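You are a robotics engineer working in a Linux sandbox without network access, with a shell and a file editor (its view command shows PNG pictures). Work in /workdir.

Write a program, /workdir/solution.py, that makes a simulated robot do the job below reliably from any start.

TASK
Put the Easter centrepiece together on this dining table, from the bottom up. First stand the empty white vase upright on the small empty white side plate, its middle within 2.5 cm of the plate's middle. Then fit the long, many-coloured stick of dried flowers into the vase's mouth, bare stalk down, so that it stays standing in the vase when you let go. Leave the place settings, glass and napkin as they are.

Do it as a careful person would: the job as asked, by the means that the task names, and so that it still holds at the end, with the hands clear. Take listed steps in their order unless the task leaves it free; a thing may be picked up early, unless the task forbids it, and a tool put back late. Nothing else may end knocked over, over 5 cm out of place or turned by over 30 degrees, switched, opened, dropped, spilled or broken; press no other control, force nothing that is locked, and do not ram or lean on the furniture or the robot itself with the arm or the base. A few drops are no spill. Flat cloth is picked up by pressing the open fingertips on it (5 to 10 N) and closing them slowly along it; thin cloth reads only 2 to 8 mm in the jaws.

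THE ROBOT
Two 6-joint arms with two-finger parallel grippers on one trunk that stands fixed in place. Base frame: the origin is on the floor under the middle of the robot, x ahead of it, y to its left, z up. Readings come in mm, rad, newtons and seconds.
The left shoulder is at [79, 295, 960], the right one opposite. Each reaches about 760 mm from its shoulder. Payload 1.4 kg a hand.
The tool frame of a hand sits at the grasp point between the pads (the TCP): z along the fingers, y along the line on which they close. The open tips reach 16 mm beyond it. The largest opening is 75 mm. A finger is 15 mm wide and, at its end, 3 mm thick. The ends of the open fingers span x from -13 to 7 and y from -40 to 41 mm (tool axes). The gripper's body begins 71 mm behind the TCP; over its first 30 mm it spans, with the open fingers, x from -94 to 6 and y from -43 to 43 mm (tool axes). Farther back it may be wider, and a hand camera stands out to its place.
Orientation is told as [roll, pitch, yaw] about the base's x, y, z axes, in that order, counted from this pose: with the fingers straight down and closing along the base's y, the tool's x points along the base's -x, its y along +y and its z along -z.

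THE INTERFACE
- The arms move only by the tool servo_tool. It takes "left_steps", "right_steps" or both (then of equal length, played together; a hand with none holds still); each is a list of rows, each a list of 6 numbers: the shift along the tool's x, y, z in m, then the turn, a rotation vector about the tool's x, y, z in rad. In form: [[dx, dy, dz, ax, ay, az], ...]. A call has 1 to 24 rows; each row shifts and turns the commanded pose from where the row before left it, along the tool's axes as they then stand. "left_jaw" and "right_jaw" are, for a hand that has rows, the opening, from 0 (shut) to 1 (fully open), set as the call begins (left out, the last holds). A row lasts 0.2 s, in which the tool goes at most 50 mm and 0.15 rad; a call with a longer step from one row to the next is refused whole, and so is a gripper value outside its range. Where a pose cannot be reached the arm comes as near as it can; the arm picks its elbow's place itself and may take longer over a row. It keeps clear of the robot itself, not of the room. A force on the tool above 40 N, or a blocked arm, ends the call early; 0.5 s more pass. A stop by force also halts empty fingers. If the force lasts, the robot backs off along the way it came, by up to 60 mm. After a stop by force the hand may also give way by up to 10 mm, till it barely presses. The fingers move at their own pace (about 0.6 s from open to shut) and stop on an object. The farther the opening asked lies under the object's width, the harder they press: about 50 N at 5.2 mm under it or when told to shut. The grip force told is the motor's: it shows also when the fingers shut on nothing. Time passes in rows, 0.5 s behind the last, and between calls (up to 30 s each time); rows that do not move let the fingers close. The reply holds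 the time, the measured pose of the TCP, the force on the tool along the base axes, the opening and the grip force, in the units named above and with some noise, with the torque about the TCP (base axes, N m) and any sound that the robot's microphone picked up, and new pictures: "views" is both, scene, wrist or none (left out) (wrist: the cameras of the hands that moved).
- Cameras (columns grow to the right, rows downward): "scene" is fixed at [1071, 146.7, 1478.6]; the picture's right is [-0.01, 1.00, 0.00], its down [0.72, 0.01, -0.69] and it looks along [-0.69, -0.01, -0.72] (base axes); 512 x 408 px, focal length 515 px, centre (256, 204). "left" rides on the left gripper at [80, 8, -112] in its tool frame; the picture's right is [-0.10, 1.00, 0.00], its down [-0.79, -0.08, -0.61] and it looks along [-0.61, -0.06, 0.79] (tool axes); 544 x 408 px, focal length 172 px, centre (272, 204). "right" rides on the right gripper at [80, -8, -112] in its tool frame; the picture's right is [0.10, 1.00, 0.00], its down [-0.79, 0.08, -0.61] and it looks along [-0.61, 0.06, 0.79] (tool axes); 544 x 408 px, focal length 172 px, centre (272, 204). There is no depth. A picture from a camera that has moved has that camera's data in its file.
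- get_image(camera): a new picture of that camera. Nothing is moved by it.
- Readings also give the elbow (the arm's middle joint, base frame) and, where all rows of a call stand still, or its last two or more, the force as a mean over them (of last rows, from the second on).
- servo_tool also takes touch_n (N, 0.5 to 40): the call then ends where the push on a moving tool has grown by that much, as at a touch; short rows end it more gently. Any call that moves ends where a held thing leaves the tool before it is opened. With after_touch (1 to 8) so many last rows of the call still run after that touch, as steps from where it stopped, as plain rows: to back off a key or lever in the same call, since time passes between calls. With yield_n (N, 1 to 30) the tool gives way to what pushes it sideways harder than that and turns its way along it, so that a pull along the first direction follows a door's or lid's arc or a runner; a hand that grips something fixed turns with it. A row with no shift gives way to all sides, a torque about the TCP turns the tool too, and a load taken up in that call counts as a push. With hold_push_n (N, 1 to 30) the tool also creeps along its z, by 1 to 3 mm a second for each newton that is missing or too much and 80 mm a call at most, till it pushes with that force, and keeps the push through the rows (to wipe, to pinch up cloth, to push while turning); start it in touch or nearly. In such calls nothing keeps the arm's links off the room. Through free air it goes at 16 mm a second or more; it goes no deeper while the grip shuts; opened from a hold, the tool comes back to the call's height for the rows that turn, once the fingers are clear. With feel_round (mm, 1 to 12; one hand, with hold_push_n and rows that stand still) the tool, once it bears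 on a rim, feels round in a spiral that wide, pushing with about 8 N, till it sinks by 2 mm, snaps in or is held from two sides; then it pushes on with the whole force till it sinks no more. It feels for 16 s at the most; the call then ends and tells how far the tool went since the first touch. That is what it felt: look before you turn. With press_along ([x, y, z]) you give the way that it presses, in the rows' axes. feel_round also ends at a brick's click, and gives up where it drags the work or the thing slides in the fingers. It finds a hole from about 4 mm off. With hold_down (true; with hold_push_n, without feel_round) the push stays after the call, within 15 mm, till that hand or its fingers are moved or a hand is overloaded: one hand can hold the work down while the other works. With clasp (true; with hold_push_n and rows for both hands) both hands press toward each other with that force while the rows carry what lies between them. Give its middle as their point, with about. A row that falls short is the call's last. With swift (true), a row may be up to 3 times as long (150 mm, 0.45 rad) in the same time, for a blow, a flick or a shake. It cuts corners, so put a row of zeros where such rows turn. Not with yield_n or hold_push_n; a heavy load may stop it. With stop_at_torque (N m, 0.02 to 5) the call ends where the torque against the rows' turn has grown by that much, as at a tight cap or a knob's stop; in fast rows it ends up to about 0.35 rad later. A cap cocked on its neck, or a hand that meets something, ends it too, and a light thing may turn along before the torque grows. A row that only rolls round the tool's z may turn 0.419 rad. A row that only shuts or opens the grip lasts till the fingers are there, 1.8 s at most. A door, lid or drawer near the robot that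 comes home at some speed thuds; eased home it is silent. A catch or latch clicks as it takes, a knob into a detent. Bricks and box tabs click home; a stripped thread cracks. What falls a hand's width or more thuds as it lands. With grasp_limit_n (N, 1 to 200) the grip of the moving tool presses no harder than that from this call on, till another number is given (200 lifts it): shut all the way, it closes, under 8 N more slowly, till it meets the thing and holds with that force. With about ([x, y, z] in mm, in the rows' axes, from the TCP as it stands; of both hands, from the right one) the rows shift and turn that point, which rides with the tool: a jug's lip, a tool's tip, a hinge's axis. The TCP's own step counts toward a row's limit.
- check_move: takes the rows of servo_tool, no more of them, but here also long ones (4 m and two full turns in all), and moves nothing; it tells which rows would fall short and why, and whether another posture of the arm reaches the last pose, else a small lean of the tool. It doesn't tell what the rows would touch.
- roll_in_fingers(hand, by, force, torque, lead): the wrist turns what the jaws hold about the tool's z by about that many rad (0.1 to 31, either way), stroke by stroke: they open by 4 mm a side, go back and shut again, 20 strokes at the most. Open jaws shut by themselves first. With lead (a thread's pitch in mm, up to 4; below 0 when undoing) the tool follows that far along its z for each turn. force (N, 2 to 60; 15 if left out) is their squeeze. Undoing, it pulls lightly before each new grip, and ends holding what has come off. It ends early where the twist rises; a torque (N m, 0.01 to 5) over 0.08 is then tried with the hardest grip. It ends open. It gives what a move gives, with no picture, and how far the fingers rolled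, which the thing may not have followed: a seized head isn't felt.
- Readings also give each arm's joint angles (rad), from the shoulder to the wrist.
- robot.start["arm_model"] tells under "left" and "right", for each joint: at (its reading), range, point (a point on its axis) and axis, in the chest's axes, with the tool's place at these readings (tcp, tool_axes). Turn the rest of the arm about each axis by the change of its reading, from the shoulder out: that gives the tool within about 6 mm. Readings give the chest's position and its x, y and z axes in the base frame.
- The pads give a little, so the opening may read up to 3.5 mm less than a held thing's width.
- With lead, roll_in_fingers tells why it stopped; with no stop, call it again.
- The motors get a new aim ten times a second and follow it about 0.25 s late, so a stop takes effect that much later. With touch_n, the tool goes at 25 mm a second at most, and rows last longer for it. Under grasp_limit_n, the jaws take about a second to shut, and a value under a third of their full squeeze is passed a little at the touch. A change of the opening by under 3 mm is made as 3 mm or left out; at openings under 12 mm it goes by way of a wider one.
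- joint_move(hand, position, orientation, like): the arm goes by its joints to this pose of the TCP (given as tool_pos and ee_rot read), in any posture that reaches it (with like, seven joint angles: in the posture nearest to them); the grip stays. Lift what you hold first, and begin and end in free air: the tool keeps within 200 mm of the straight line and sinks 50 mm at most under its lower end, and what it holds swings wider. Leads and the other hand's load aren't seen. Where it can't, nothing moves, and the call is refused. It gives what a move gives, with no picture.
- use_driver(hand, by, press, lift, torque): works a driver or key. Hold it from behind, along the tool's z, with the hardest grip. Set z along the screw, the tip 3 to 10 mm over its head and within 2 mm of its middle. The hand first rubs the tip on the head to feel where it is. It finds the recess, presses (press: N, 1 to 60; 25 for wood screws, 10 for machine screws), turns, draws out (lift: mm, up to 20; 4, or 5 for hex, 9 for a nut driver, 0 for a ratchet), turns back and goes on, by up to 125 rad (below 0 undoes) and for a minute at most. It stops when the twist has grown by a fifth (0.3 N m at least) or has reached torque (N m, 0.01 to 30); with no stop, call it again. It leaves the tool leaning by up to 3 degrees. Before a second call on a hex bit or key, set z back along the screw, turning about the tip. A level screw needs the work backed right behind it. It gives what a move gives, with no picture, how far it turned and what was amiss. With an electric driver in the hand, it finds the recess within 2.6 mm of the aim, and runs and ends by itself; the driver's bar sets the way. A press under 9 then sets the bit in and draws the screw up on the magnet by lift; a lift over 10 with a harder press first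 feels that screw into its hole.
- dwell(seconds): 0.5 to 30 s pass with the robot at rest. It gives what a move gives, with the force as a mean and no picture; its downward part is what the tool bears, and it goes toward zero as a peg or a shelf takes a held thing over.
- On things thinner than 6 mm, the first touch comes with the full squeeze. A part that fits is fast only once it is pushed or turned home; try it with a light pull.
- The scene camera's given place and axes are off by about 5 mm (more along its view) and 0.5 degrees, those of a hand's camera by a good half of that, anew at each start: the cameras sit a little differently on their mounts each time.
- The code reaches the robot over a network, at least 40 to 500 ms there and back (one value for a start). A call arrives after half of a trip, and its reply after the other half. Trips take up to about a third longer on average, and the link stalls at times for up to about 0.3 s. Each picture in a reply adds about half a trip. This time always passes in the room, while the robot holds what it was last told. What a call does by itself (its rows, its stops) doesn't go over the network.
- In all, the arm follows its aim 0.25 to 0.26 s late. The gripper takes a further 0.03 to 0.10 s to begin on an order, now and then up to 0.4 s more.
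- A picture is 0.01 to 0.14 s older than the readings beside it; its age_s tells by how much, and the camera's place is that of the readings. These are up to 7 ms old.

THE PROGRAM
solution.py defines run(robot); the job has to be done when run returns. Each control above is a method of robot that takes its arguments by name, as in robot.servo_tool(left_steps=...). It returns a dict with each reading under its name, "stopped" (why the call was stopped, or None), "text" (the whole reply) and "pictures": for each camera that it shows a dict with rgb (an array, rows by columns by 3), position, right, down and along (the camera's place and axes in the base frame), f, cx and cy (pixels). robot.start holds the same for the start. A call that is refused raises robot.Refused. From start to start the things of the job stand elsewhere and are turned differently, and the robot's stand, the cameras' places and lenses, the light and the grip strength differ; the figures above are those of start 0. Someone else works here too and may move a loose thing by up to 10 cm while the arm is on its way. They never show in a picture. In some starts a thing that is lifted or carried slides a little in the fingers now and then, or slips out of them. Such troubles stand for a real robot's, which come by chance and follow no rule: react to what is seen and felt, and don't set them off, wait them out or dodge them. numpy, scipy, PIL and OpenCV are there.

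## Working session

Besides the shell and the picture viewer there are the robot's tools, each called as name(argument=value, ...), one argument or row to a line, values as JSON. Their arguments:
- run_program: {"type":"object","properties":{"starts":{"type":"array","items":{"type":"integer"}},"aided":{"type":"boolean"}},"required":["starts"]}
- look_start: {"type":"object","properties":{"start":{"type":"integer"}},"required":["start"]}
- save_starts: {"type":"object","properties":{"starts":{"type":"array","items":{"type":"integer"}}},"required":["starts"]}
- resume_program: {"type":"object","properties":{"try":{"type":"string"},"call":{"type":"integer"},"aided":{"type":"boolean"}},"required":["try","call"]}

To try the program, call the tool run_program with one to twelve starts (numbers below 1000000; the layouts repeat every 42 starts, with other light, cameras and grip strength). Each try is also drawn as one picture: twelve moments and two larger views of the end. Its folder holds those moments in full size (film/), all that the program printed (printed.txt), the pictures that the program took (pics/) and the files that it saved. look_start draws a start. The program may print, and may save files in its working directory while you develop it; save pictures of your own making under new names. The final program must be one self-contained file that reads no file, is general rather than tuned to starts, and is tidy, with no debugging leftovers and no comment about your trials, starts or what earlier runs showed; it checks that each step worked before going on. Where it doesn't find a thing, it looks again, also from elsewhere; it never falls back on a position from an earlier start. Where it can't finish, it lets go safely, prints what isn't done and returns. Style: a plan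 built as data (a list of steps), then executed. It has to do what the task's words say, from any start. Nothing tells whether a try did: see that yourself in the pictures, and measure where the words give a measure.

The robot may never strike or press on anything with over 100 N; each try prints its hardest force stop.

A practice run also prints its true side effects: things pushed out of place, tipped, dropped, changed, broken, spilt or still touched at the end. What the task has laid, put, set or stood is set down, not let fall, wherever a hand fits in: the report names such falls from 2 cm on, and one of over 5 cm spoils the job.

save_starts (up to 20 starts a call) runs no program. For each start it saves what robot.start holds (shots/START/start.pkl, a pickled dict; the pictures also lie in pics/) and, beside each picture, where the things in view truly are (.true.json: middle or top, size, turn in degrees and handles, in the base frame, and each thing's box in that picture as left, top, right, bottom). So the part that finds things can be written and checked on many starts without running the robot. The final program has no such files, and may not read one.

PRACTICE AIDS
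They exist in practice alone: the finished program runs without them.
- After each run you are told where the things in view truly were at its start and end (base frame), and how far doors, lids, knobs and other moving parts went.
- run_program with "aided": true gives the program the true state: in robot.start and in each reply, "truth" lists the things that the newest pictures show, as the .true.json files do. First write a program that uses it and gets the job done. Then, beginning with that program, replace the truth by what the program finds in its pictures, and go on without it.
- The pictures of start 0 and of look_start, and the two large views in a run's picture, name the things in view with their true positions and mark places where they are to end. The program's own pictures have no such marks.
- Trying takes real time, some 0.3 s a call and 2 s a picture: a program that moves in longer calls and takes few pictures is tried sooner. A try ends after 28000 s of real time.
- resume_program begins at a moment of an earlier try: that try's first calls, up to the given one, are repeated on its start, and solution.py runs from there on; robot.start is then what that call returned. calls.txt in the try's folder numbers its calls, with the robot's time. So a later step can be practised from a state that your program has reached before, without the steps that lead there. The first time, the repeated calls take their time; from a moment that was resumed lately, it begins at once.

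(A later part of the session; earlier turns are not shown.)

```bash
cd /workdir && ls && cat build.sh && cat src/a_head.py && cat src/b_vision.py
```

```text
__pycache__
build.sh
core.py
devlib.py
kin.py
lib.py
mont.py
pics
pv.py
runs
shots
show.py
solution.py
src
start0
t1.py
t2.py
t3.py
t4.py
t5.py
t6.py
t7.py
v
#!/bin/sh
cd /workdir; cat src/[a-z]_*.py > lib.py
"""Easter centrepiece: the vase goes on the side plate, then the flower stick into the vase.

Things are found by fitting their known shapes to the pictures. One hand works
while the other holds its camera on the plate as a second view. Lengths are in
mm and angles in rad, in the base frame unless a name says otherwise.
"""
import itertools
from collections import namedtuple

import cv2
import numpy as np
from scipy.spatial.transform import Rotation

UP = np.array([0.0, 0.0, 1.0])

# ---------------------------------------------------------------- the things

TABLE = 760.0
SETTINGS_TOP = TABLE + 45
VASE_RADIUS, VASE_BORE, VASE_HEIGHT, VASE_FLOOR = 52.0, 46.5, 120.0, 6.0
VASE_WEIGHT = 2.8
PLATE_RADIUS, PLATE_HEIGHT, PLATE_WELL = 75.0, 16.0, 4.0
STICK_LENGTH, STICK_RADIUS, STICK_BALANCE = 358.0, 15.5, 205.0
# From the stalk's tip on: colour, start, end, radius.
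STICK_BANDS = (("straw", 0, 113, 4.5), ("purple", 113, 179, 15), ("magenta", 179, 211, 15),
               ("leaf", 211, 241, 14.5), ("straw", 241, 271, 14), ("purple", 271, 304, 13),
               ("straw", 304, 350, 9))
# The napkin is a standing V; its x runs from the fold into the V, where the glass stands.
NAPKIN_HEIGHT, NAPKIN_WING = 155.0, (73.0, 98.0)
GLASS_OFFSET, GLASS_RADIUS, GLASS_HEIGHT = 75.0, 33.0, 135.0

Vase = namedtuple("Vase", "foot axis")
Stick = namedtuple("Stick", "tip along")
Napkin = namedtuple("Napkin", "fold heading")


class Setback(Exception):
    """A step did not go as planned; the job looks again and starts it anew."""


# ------------------------------------------------------------------ geometry

def unit(v):
    return v / np.maximum(np.linalg.norm(v, axis=-1, keepdims=True), 1e-9)


def length(v):
    return np.linalg.norm(v, axis=-1)


def dot(a, b):
    return (a * b).sum(-1, keepdims=True)


def vector(x, y, z):
    return np.stack(np.broadcast_arrays(x, y, z), -1).astype(float)


def heading(angle):
    return vector(np.cos(angle), np.sin(angle), 0)


def bearing(v):
    return np.arctan2(v[..., 1], v[..., 0])


def turn(axis, angle):
    """Rotation matrices about the x (0), y (1) or z (2) axis."""
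    angle = np.asarray(angle, float)
    i, j = (axis + 1) % 3, (axis + 2) % 3
    m = np.zeros(angle.shape + (3, 3))
    m[..., axis, axis] = 1
    m[..., i, i] = m[..., j, j] = np.cos(angle)
    m[..., j, i], m[..., i, j] = np.sin(angle), -np.sin(angle)
    return m


def spin(rotvec):
    return Rotation.from_rotvec(rotvec).as_matrix()


def rotvec_of(matrix):
    return Rotation.from_matrix(matrix).as_rotvec()


def swing(a, b):
    """The shortest rotation that takes direction a to direction b."""
    axis = np.cross(a, b)
    return spin(unit(axis) * np.arctan2(length(axis), a @ b))


def apply(matrix, v):
    return (matrix @ v[..., None])[..., 0]


def grid(*axes):
    """Every combination of the given values, one flat array for each axis."""
    return [a.ravel() for a in np.meshgrid(*axes, indexing="ij")]


def degrees(start, stop, step):
    return np.radians(np.arange(start, stop + 1e-6, step))


def maximise(score, centre, spread, rounds=6, samples=200):
    """Cross-entropy search; score(points, progress) rates many points at once."""
    rng = np.random.default_rng(0)
    best = centre = np.array(centre, float)
    factor = np.diag(np.array(spread, float))
    floor = 1e-4 * factor @ factor + 1e-12 * np.eye(len(centre))
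    for k in range(rounds):
        points = centre + rng.standard_normal((samples, len(centre))) @ factor.T
        points[0], points[1] = centre, best
        values = score(points, k / (rounds - 1))
        elite = points[np.argsort(-values)[:samples // 8]]
        best, offsets, centre = elite[0], elite - centre, elite.mean(0)
        factor = np.linalg.cholesky(0.8 * offsets.T @ offsets / len(elite) + 0.2 * factor @ factor.T + floor)
    return best, float(values.max())


# -------------------------------------------------------------------- vision

EDGE_BINS = 12
UNSEEN = 0.25
# Colour name: hue range in degrees, least saturation, least brightness.
COLOURS = {"runner": (135, 195, 0.18, 10), "purple": (240, 300, 0.2, 25), "magenta": (320, 358, 0.42, 25),
           "leaf": (65, 120, 0.35, 15), "straw": (26, 56, 0.24, 55), "daffodil": (25, 56, 0.62, 45)}
HAND_CAMERA_ERROR = np.array([0.06, 0.06, 0.06, 6.0, 6.0, 6.0])


def ramp(x, low, high):
    return np.clip((x - low) / (high - low), 0, 1)


class View:
    """A picture as colour maps and directed edges, with the camera that took it."""

    def __init__(self, shot, pivot=None):
        self.position = np.array(shot["position"], float)
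        self.axes = np.array([shot["right"], shot["down"], shot["along"]], float)
        self.focal, self.centre = float(shot["f"]), np.array([shot["cx"], shot["cy"]], float) - 0.5
        self.pivot = self.position if pivot is None else pivot
        image = self.white_balanced(np.asarray(shot["rgb"], np.float32)[..., :3])
        self.height, self.width = image.shape[:2]
        hue, saturation, value = cv2.split(cv2.cvtColor(cv2.GaussianBlur(image, (0, 0), 0.8), cv2.COLOR_RGB2HSV))
        self.maps = {name: ramp(hue, low - 5, low + 5) * ramp(hue, high + 5, high - 5)
                     * ramp(saturation, least - 0.05, least + 0.05) * ramp(value, 0.8 * dim, 1.2 * dim)
                     for name, (low, high, least, dim) in COLOURS.items()}
        self.maps["pale"] = ramp(saturation, 0.28, 0.18) * ramp(value, 55, 80)
        robot = (value < 55) & (saturation * value < 9)
        self.hidden = cv2.dilate(cv2.morphologyEx(robot.astype(np.uint8), cv2.MORPH_OPEN, np.ones((7, 7))),
                                 np.ones((5, 5))) > 0
        self.edges = self.edge_distances(image.mean(2))
        self.blurred = {}

    @staticmethod
    def white_balanced(image):
        brightness, top = image.mean(2), image.max(2)
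        greyish = (np.ptp(image, axis=2) < 0.3 * top) & (top < 250) & (top > 5)
        if greyish.sum() < 100:
            return image
        white = np.median(image[greyish & (brightness >= np.percentile(brightness[greyish], 70))], axis=0)
        return image * (200 / white)

    def edge_distances(self, grey):
        """For each way that an edge can brighten: the distance to the nearest such edge of something pale."""
        smooth = cv2.GaussianBlur(grey, (0, 0), 0.9)
        dx, dy = (cv2.Sobel(smooth, cv2.CV_32F, *order) for order in ((1, 0), (0, 1)))
        edges = cv2.Canny((4 * dx).astype(np.int16), (4 * dy).astype(np.int16), 60, 130, L2gradient=True) > 0
        edges &= (cv2.dilate(self.maps["pale"], np.ones((5, 5))) > 0.5) & ~self.hidden
        way = np.arctan2(dy, dx)
        return np.array([cv2.distanceTransform((~(edges & (np.cos(way - a) > 0.9))).astype(np.uint8), cv2.DIST_L2, 5)
                         for a in np.arange(EDGE_BINS) * 2 * np.pi / EDGE_BINS])

    def eye(self, error=None):
        """The camera's place and axes, for each given error (turn about the pivot, shift)."""
        if error is None:
            return self.position[None], self.axes[None]
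        rotation = spin(error[:, :3])
        return (self.pivot + rotation @ (self.position - self.pivot) + error[:, 3:],
                self.axes @ rotation.transpose(0, 2, 1))

    def correct(self, error):
        (self.position,), (self.axes,) = self.eye(error[None])

    def project(self, eye, points):
        local = (points - eye[0][:, None]) @ eye[1].transpose(0, 2, 1)
        return self.centre + self.focal * local[..., :2] / np.maximum(local[..., 2:], 1e-3)

    def on_level(self, pixels, z):
        """Where the rays through these pixels meet a level plane."""
        rays = np.c_[(pixels - self.centre) / self.focal, np.ones(len(pixels))] @ self.axes
        return self.position + rays * ((z - self.position[2]) / np.minimum(rays[:, 2:], -1e-3))

    def indices(self, pixels):
        column = np.clip(pixels[..., 0] + 0.5, 0, self.width - 1).astype(np.intp)
        row = np.clip(pixels[..., 1] + 0.5, 0, self.height - 1).astype(np.intp)
        return row, column, (column > 0) & (column < self.width - 1) & (row > 0) & (row < self.height - 1)

    def colour(self, name, pixels, blur):
        blur = max(0.5, round(2 * blur) / 2)
        if (name, blur) not in self.blurred:
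            self.blurred[name, blur] = cv2.GaussianBlur(self.maps[name], (0, 0), blur)
        flat = np.clip(pixels, -50, 5000).reshape(len(pixels), -1, 2).astype(np.float32)
        return cv2.remap(self.blurred[name, blur], flat, None, cv2.INTER_LINEAR).reshape(pixels.shape[:-1])

    def trace(self, eye, line, blur, darker=0.0):
        """How well each piece of a line lies on an edge that is brighter on its left."""
        pixels = self.project(eye, line)
        step = np.diff(pixels, axis=1)
        row, column, inside = self.indices(pixels[:, 1:] - step / 2)
        way = np.rint(np.arctan2(-step[..., 0], step[..., 1]) * (EDGE_BINS / 2 / np.pi)).astype(np.intp)
        fit = 1 / (1 + (self.edges[way % EDGE_BINS, row, column] / blur) ** 2)
        if darker:
            other = self.edges[(way + EDGE_BINS // 2) % EDGE_BINS, row, column]
            fit = np.maximum(fit, darker / (1 + (other / blur) ** 2))
        return np.where(inside & ~self.hidden[row, column], fit, UNSEEN)


def circle(centre, front, side, radius, angles):
    return centre[:, None] + radius * (np.cos(angles)[..., None] * front[:, None]
                                       + np.sin(angles)[..., None] * side[:, None])


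def vase_fit(view, eye, vase, blur):
    """Rates upright or leaning vases by the two edges of the rim, the outline and the pale body."""
    foot, axis = np.broadcast_arrays(*vase, eye[0])[:2]
    to_eye = eye[0] - foot
    level = to_eye - axis * dot(to_eye, axis)
    front = unit(level)
    side = np.cross(axis, front)
    mouth, whole = foot + VASE_HEIGHT * axis, np.linspace(0, 2 * np.pi, 29)
    half = np.arccos(np.clip(VASE_RADIUS / np.maximum(length(level), 1), 0, 1))[:, None]
    flanks = circle(foot, front, side, VASE_RADIUS, half * np.array([-1, 1]))
    rise = np.linspace(10, VASE_HEIGHT - 3, 10)[:, None] * axis[:, None]
    base = circle(foot + 4 * axis, front, side, VASE_RADIUS - 1.5, 0.9 * half * np.linspace(-1, 1, 13))
    edges = np.concatenate([
        view.trace(eye, circle(mouth, front, side, VASE_RADIUS, whole), blur, 0.6),
        view.trace(eye, circle(mouth, front, side, VASE_BORE, -whole), blur),
        view.trace(eye, flanks[:, :1] + rise[:, ::-1], blur, 0.7),
        view.trace(eye, flanks[:, 1:] + rise, blur, 0.7),
        view.trace(eye, base, blur, 0.7)], axis=1)
    body = np.concatenate([circle(foot + z * axis, front, side, VASE_RADIUS, 0.6 * half * np.linspace(-1, 1, 4))
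                           for z in (20, 60, 100)], axis=1)
    return edges.mean(1) - 0.5 * view.colour("runner", view.project(eye, body), 1).mean(1)


def plate_fit(view, eye, centre, blur):
    """Rates side plates by their outline and their plain pale face."""
    centre = np.broadcast_arrays(centre, eye[0])[0] + PLATE_HEIGHT * UP
    front, side, whole = np.eye(3)[:1], np.eye(3)[1:2], np.linspace(0, 2 * np.pi, 49)
    outline = view.trace(eye, circle(centre, front, side, PLATE_RADIUS, whole), blur + 0.5)
    face, around = (view.project(eye, circle(centre, front, side, PLATE_RADIUS + gap, whole[::3])) for gap in (-12, 8))
    return (0.8 * outline.mean(1) - 0.5 * view.colour("runner", face, 1).mean(1)
            + 0.2 * view.colour("runner", around, 1).mean(1))


def stick_fit(view, eye, stick, blur):
    """Rates sticks by each band's colour on them against that colour beside them."""
    tip, along = np.broadcast_arrays(*stick, eye[0])[:2]
    to_eye = eye[0] - tip
    front = unit(to_eye - along * dot(to_eye, along))
    side = np.cross(along, front)
    total = weights = 0
    for name, start, end, radius in STICK_BANDS:
        count = int((end - start) / 7)
        places = start + (np.arange(count) + 0.5) * (end - start) / count
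        across = np.array([[0.65, -0.75], [1, 0], [0.65, 0.75], [0, -1 - 5 / radius], [0, 1 + 5 / radius]]) * radius
        section = across[:, :1] * front[:, None] + across[:, 1:] * side[:, None]
        points = (tip[:, None] + places[:, None] * along[:, None])[:, :, None] + section[:, None]
        seen = view.colour(name, view.project(eye, points.reshape(len(tip), -1, 3)), blur).reshape(len(tip), count, 5)
        weight = 0.6 if name == "straw" else 1.0
        total = total + weight * (seen[..., :3].mean(2) - seen[..., 3:].mean(2)).sum(1)
        weights += weight * count
    return total / weights


def napkin_fit(view, eye, napkin, blur):
    """Rates standing napkins by the daffodils on their wings and the runner around their feet."""
    fold, inward = napkin.fold[:, None], heading(napkin.heading)[:, None]
    across = np.cross(UP, inward)
    wings = [NAPKIN_WING[0] * inward + sign * NAPKIN_WING[1] * across for sign in (-1, 1)]

    def mean(name, places):
        out, up = np.array(places).T[..., None]
        points = np.concatenate([fold + out * wing + up * NAPKIN_HEIGHT * UP for wing in wings], axis=1)
        return view.colour(name, view.project(eye, points), blur).mean(1)

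    printed = [(a, b) for a in (0.2, 0.3, 0.4, 0.5, 0.6) for b in (0.12, 0.22, 0.32, 0.42, 0.52) if a + b < 0.86]
    border = [(a, b) for a in np.linspace(0.04, 0.85, 8) for b in (0.04, 0.92 - a)] + [(0.04, b) for b in (0.3, 0.6)]
    outside = [(a, b) for a in np.linspace(0, 1, 8) for b in (-0.07, 1.08 - a)]
    return (mean("daffodil", printed) - mean("daffodil", outside)
            - 0.7 * mean("runner", border) + 0.5 * mean("runner", outside))


def blur_at(progress, coarse):
    return coarse ** (1 - progress)


def best_of(rate, seeds, spread, coarse=3.0, keep=3, apart=30.0):
    """Refines the most promising seeds that lie apart; gives (parameters, rating) pairs, best first."""
    values = np.concatenate([rate(seeds[k:k + 2000], coarse) for k in range(0, len(seeds), 2000)])
    found = []
    for _ in range(keep):
        seed = seeds[values.argmax()]
        found.append(maximise(lambda x, progress: rate(x, blur_at(progress, coarse)), seed, spread,
                              rounds=4 + len(spread)))
        values = np.where(length(seeds[:, :2] - seed[:2]) < apart, -np.inf, values)
        if not np.isfinite(values.max()):
            break
    return sorted(found, key=lambda f: -f[1])


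def jointly(fit, views, thing, blur):
    return np.mean([fit(view, view.eye(), thing, blur) for view in views], axis=0)


def spots(centre, reach, step):
    offsets = np.arange(-reach, reach + 1, step)
    points = np.stack(grid(offsets, offsets), -1)
    return centre[:2] + points[length(points) <= reach]


def tinted_pixels(view, name, count):
    pixels = np.argwhere(view.maps[name] > 0.6)[:, ::-1]
    return pixels[np.linspace(0, len(pixels) - 1, min(count, len(pixels))).astype(int)].astype(float)


def locate_vase(views, centre, reach, level=TABLE):
    def vase(x):
        return Vase(vector(x[..., 0], x[..., 1], level), UP)
    x, rating = best_of(lambda x, blur: jointly(vase_fit, views, vase(x), blur),
                        spots(centre, reach, 6 if reach > 50 else 3), [4, 4])[0]
    return vase(x), rating


def locate_plate(views, centre, reach):
    def plate(x):
        return vector(x[..., 0], x[..., 1], TABLE)
    x, rating = best_of(lambda x, blur: jointly(plate_fit, views, plate(x), blur), spots(centre, reach, 7), [4, 4])[0]
    return plate(x), rating


def lying_stick(x):
    """From the place of its point of balance and its heading."""
    along = heading(x[..., 2])
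    return Stick(vector(x[..., 0], x[..., 1], TABLE + STICK_RADIUS) - STICK_BALANCE * along, along)


def lying_seeds(view):
    seeds = [np.zeros((1, 3))]
    for name, start, end, _ in STICK_BANDS[1:4]:
        places = view.on_level(tinted_pixels(view, name, 25), TABLE + 1.5 * STICK_RADIUS)
        index, angle = grid(np.arange(len(places)), degrees(0, 354, 6))
        seeds.append(np.c_[(places[index] + (STICK_BALANCE - (start + end) / 2) * heading(angle))[:, :2], angle])
    return np.concatenate(seeds)


def locate_lying_stick(views):
    x, rating = best_of(lambda x, blur: jointly(stick_fit, views, lying_stick(x), blur),
                        np.concatenate([lying_seeds(view) for view in views]), [6, 6, 0.05], keep=2, apart=15)[0]
    return lying_stick(x), rating


def locate_napkins(view, centre, reach):
    def napkin(x):
        return Napkin(vector(x[..., 0], x[..., 1], TABLE), x[..., 2])
    places = view.on_level(tinted_pixels(view, "daffodil", 150), TABLE + 50)
    places = places[length(places[:, :2] - centre[:2]) < reach]
    if not len(places):
        return []
    index, angle, sign = grid(np.arange(len(places)), degrees(0, 345, 15), [-1, 1])
    wing = NAPKIN_WING[0] * heading(angle) + (sign * NAPKIN_WING[1])[:, None] * heading(angle + np.pi / 2)
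    seeds = np.c_[(places[index] - 0.35 * wing)[:, :2], angle]
    found = best_of(lambda x, blur: napkin_fit(view, view.eye(), napkin(x), blur + 0.5), seeds, [10, 10, 0.15],
                    keep=6, apart=40)
    return [(napkin(x), rating) for x, rating in found]
```

```bash
cd /workdir && cat core.py && cat devlib.py && cat t5.py && cat t7.py && cat pv.py && cat show.py
```

```text
import numpy as np
from scipy.spatial.transform import Rotation as Rot
TABLE=760.
R0=np.diag([-1.,1,-1]);UP=np.array([0,0,1.])
LO=np.array([-2.5,-1.536,0.035,-1.536,-1.536,-2.059]);HI=np.array([2.5,2.059,3.054,1.536,1.536,2.059])
WR=np.array([44,0,166.3]);UA=264.;FA=np.hypot(245,60);FB=np.arctan2(245,60)
def rot(ax,a):
    a=np.asarray(a,float);c,s=np.cos(a),np.sin(a);M=np.zeros(a.shape+(3,3));i,j=(ax+1)%3,(ax+2)%3
    M[...,ax,ax]=1;M[...,i,i]=c;M[...,j,j]=c;M[...,j,i]=s;M[...,i,j]=-s;return M
def ik(base,p,R):
    w=p-R@WR-base;a=np.arctan2(w[...,1],w[...,0]);M=rot(2,-a)@R@R0
    b=np.arcsin(np.clip(-M[...,1,2],-1,1));ph=np.arctan2(M[...,0,2],M[...,2,2]);c=np.arctan2(M[...,1,0],M[...,1,1])
    r=np.hypot(w[...,0],w[...,1])-20+74*np.sin(ph);h=w[...,2]+74*np.cos(ph);d=np.hypot(r,h)
    k=(d*d-UA*UA-FA*FA)/(2*UA*FA);e=np.arccos(np.clip(k,-1,1))
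    q2=np.arctan2(r,h)-np.arctan2(FA*np.sin(e),UA+FA*np.cos(e));q3=e-FB+np.pi/2
    q=np.stack([a,q2,q3,ph-q2-q3+np.pi,b,c],-1)
    m=np.minimum(np.minimum(q-LO,HI-q).min(-1),(UA+FA-d)/100)
    return q,m
def fk(base,q):
    a,q2,q3,q4,b,c=np.moveaxis(q,-1,0);ph=q2+q3+q4-np.pi;e=q2+q3-np.pi/2+FB
    r=20+UA*np.sin(q2)+FA*np.sin(e)-74*np.sin(ph);h=UA*np.cos(q2)+FA*np.cos(e)-74*np.cos(ph)
    R=rot(2,a)@rot(1,ph)@rot(0,b)@rot(2,c)@R0
    return base+np.stack([r*np.cos(a),r*np.sin(a),h],-1)+R@WR,R
BASE={'left':np.array([60,300,960.]),'right':np.array([60,-300,960.])}
def hand(w):
    "points x,y,z,radius"
    F=[]
    for s in (-1,1):
        for z,x0,t in ((16,-6,2),(0,-14,5),(-20,-35,12),(-40,-65,22),(-52,-96,28),(-68,-96,28)):
            for x in np.linspace(x0,7,2+int((7-x0)/35)): F.append((x,s*(w/2+t),z,0))
    B=[(x,y,-78,10) for x in (-88,-45,-2) for y in (-35,0,35)]+[(-44,0,z,30) for z in (-110,-145,-180)]+[(-95,0,-170,40)]
    C=[(x,0,-125,6) for x in (0,20,40,60)]+[(87,0,-123,20)]
    return np.array(F),np.array(B+C)
def clear(P,r,cols):
    "P(...,n,3) cols (m,4): x,y,radius,top"
    rho=np.hypot(P[...,None,0]-cols[:,0],P[...,None,1]-cols[:,1])-cols[:,2];h=P[...,None,2]-cols[:,3]
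    d=np.hypot(np.maximum(rho,0),np.maximum(h,0))+np.minimum(np.maximum(rho,h),0)
    return (d.min(-1)-r).min(-1)
def body_clear(P,r):
    d=np.stack([P[...,0]-155,np.abs(P[...,2]-843)-36],-1)
    return (np.linalg.norm(np.maximum(d,0),axis=-1)+np.minimum(d.max(-1),0)-r).min(-1)
def place(p,R,pts): return p[...,None,:]+np.einsum('...ij,nj->...ni',R,pts[:,:3])
if __name__=='__main__':
    import pickle
    np.set_printoptions(precision=3,suppress=True,linewidth=150)
    d=pickle.load(open('shots/48/start.pkl','rb'))
    for s in BASE:
        R=Rot.from_euler('xyz',d[s+'_ee_rot']).as_matrix()@R0;q,m=ik(BASE[s],np.array(d[s+'_tool_pos']),R);print(q,m,d[s+'_joint angles'],fk(BASE[s],q)[0],d[s+'_tool_pos'])
import numpy as np,pickle
from scipy.spatial.transform import Rotation as Rot
np.set_printoptions(precision=1,suppress=True,linewidth=170)
R0=np.diag([-1.,1,-1])
def rpy(r,p,y): return Rot.from_euler('xyz',[r,p,y]).as_matrix()@R0
def deg(r,p,y): return rpy(*np.radians([r,p,y]))
class H:
    def __init__(s,robot,side):
        s.robot=robot;s.side=side;s.last=robot.start;s.p,s.R=s.meas();s.log=[]
    def meas(s,r=None):
        r=r or s.last
        return np.array(r[s.side+'_tool_pos']),rpy(*r[s.side+'_ee_rot'])
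    def rows(s,p,R,step=30,rstep=0.12):
        rv=Rot.from_matrix(s.R.T@R).as_rotvec(); n=max(1,int(np.ceil(max(np.linalg.norm(p-s.p)/step,np.linalg.norm(rv)/rstep))))
        out=[];Rc=s.R
        for i in range(n):
            out.append(list(Rc.T@(p-s.p)/n/1000)+list(rv/n));Rc=Rc@Rot.from_rotvec(rv/n).as_matrix()
        return [[float(x) for x in r] for r in out]
    def go(s,p,R=None,jaw=None,views=None,step=30,rstep=0.12,still=0,tag='',**kw):
        p=np.array(p,float);R=s.R if R is None else R
        rows=s.rows(p,R,step,rstep)+[[0.]*6]*still
        while rows:
            a=dict(kw);a[s.side+'_steps']=rows[:24];rows=rows[24:]
            if jaw is not None:a[s.side+'_jaw']=jaw
            if views and not rows:a['views']=views
            r=s.robot.servo_tool(**a)
            if r['stopped']:break
        s.last=r;s.p,s.R=p,R
        s.report(tag)
        return r
    def report(s,tag=''):
        r=s.last;mp,mR=s.meas()
        print(f"{tag} t={r['clock']:.1f} cmd{s.p} err{mp-s.p} rot{np.degrees(Rot.from_matrix(mR@s.R.T).as_rotvec())} F{r[s.side+'_contact_force']} w={r[s.side+'_width']} g={r[s.side+'_finger_force']} stop={r['stopped']}")
        s.log.append((tag,s.p.copy(),s.R.copy(),r))
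    def sync(s): s.p,s.R=s.meas()
from core import *
import itertools
np.set_printoptions(precision=1,suppress=True,linewidth=170)
def world(C,yaw):
    u=np.array([np.cos(yaw),np.sin(yaw)]);v=np.array([-u[1],u[0]]);P=lambda a,b:C[:2]+a*u+b*v
    cols=[]
    for w in ((80,102),(-115,96)):
        for t in np.linspace(0,.9,7): cols.append([*P(-14+(w[0]+14)*t,26+(w[1]-26)*t),3,915-155*t])
    cols.append([*P(-9,100),31,895]);plate=P(-12,-95)
    return np.array(cols),plate,np.r_[u,0]
def frame(d):  # stick frame: x toward the stalk's tip, z downward-ish
    z=-UP-d*(d@-UP);z/=np.linalg.norm(z);return np.c_[d,np.cross(z,d),z]
for C,yaw in (((394,47),45),((429,12),45),((429,82),45),((500,12),45),((362,55),0)):
  C=np.r_[C,775.];cols,plate,u=world(C,np.radians(yaw))
  cols2=np.vstack([cols,[*plate,52,887],[*plate,76,777]])
  for drag in (0,100,150,200):
    out=[]
    for side in BASE:
      for s,flip,th in itertools.product((-112,-80,-50,-20,0),(0,1),range(-20,50,10)):
        # tool in stick frame; th>0: fingers toward stalk
        G=rot(1,np.radians(th))@rot(2,np.pi*flip)
        if (flip==0 and th>10 ) or (flip==1 and th<-10) or (flip==0 and th<-20): continue
        if flip==1 and th>30 and s>-60: continue
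        F,B=hand(52)
        rolls=np.radians([-20,-10,0,10,20]);R=frame(u)@rot(0,rolls)@G;p=np.broadcast_to(C+(s+drag)*u+[0,0,4],(5,3))
        m=ik(BASE[side],p,R)[1];PB=place(p,R,B)
        cl=np.min([clear(place(p,R,F),0,cols2)+8*0,clear(PB,B[:,3],cols2),body_clear(PB,B[:,3]),(PB[...,2]-B[:,3]).min(-1)-770,m*200+10*(m>0.03)-1000*(m<0.03)],0)
        if cl.max()<5: continue
        az,sp=np.meshgrid(np.radians(np.arange(0,360,15)),np.radians(np.arange(0,360,15)));az=az.ravel();sp=sp.ravel()
        e=np.c_[np.cos(az),np.sin(az),0*az];sc=np.full(len(az),1e3)
        for lean,off,z in ((15,-5,915),(18,-20,830),(31,-41,775)):
            S=rot(2,az)@rot(1,np.radians(90+lean))@rot(0,sp);tip=np.r_[plate,z]+e*off;pp=tip-S[:,:,0]*(179-s);RR=S@G
            mm=ik(BASE[side],pp,RR)[1];PB=place(pp,RR,B)
            sc=np.min([sc,mm*200,clear(place(pp,RR,F),0,cols2),clear(PB,B[:,3],cols2),(PB[...,2]-B[:,3]).min(-1)-800],0)
        k=sc.argmax();out.append((round(min(cl.max(),sc[k])),side,s,flip,th,int(np.degrees(rolls[cl.argmax()])),round(cl.max()),round(sc[k]),int(np.degrees(az[k])),int(np.degrees(sp[k]))))
    out.sort(reverse=True);print(C[:2],drag);
    for o in out[:3]: print('    ',o)
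import pickle,time,sys
from lib import *
from show import truth
np.set_printoptions(precision=0,suppress=True,linewidth=170)
C=np.array([550,80,760.])
for s in range(int(sys.argv[1]),int(sys.argv[2])):
    d=pickle.load(open(f'shots/{s}/start.pkl','rb'));T={t['name']:t for t in reversed(truth(s))}
    t0=time.time();v=View(d['pictures']['scene'])
    va,r1=locate_vase([v],C,420);pl,r2=locate_plate([v],C,420);st,r3=locate_lying_stick([v]);N=locate_napkins(v,C,500)
    t=T['dried flower palm'];a=np.radians(t['yaw']);c=np.array(t['centre']);u=-heading(a);fold=c-14*u+26*np.cross(UP,u)
    ns=[(n,r) for n,r in N if length(n.fold[:2]-fold[:2])<150]
    o=f"{s} V{(va.foot-T['vase']['centre'])[:2]} {r1:.2f} P{(pl-T['side plate']['centre'])[:2]} {r2:.2f} S{(st.tip+179*st.along-c)[:2]} {np.degrees((bearing(st.along)-a+np.pi)%(2*np.pi)-np.pi):.1f} {r3:.2f}"
    if ns: n,r=ns[0];o+=f" N{(n.fold-fold)[:2]} {np.degrees((n.heading-bearing(u)-np.pi/2+np.pi)%(2*np.pi)-np.pi):.0f} {r:.2f}"
    print(o,[round(r,2) for n,r in N if length(n.fold[:2]-fold[:2])>=150][:1],f"{time.time()-t0:.1f}s",flush=True)
import sys,cv2,glob
from mont import montage
# usage: pv.py run cols scale name[:x0,y0,x1,y1] ...
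run=glob.glob('runs/'+sys.argv[1]+'*')[0];cols=int(sys.argv[2]);sc=float(sys.argv[3]);ims=[]
for a in sys.argv[4:]:
    n,_,b=a.partition(':')
    im=cv2.imread(f'{run}/pics/{n}.png' if '/' not in n else f'{run}/{n}')
    if b:
        x0,y0,x1,y1=map(int,b.split(','));im=im[y0:y1,x0:x1].copy()
    cv2.putText(im,n,(2,12),0,0.4,(0,0,255),1);ims.append(im)
cv2.imwrite('v/c.png',montage(ims,cols,sc))
import pickle,json,sys,numpy as np,cv2
def truth(s):
    T={}
    for c in ('scene','left','right'):
        for t in json.load(open(f'shots/{s}/pics/000_{c}.true.json'))['things']:
            if 'centre' in t: T.setdefault((t['name'],tuple(t['centre'])),t)
    return list(T.values())
if __name__=='__main__':
  for s in range(60):
    d=pickle.load(open(f'shots/{s}/start.pkl','rb'))
    T=truth(s)
    o=[]
    for n in ('vase','side plate','dried flower palm','tall glass','folded daffodil napkin'):
        for t in T:
            if t['name']==n: o.append(f"{n[:5]} {[int(x) for x in t['centre']]} {int(t['yaw']) if n[0] in 'df' else ''}"+(str([int(x) for x in t['size']]) if n[0] in 'vsd' else ''))
    print(s,' | '.join(o), d['pictures']['scene']['position'], d['chest position'])
```

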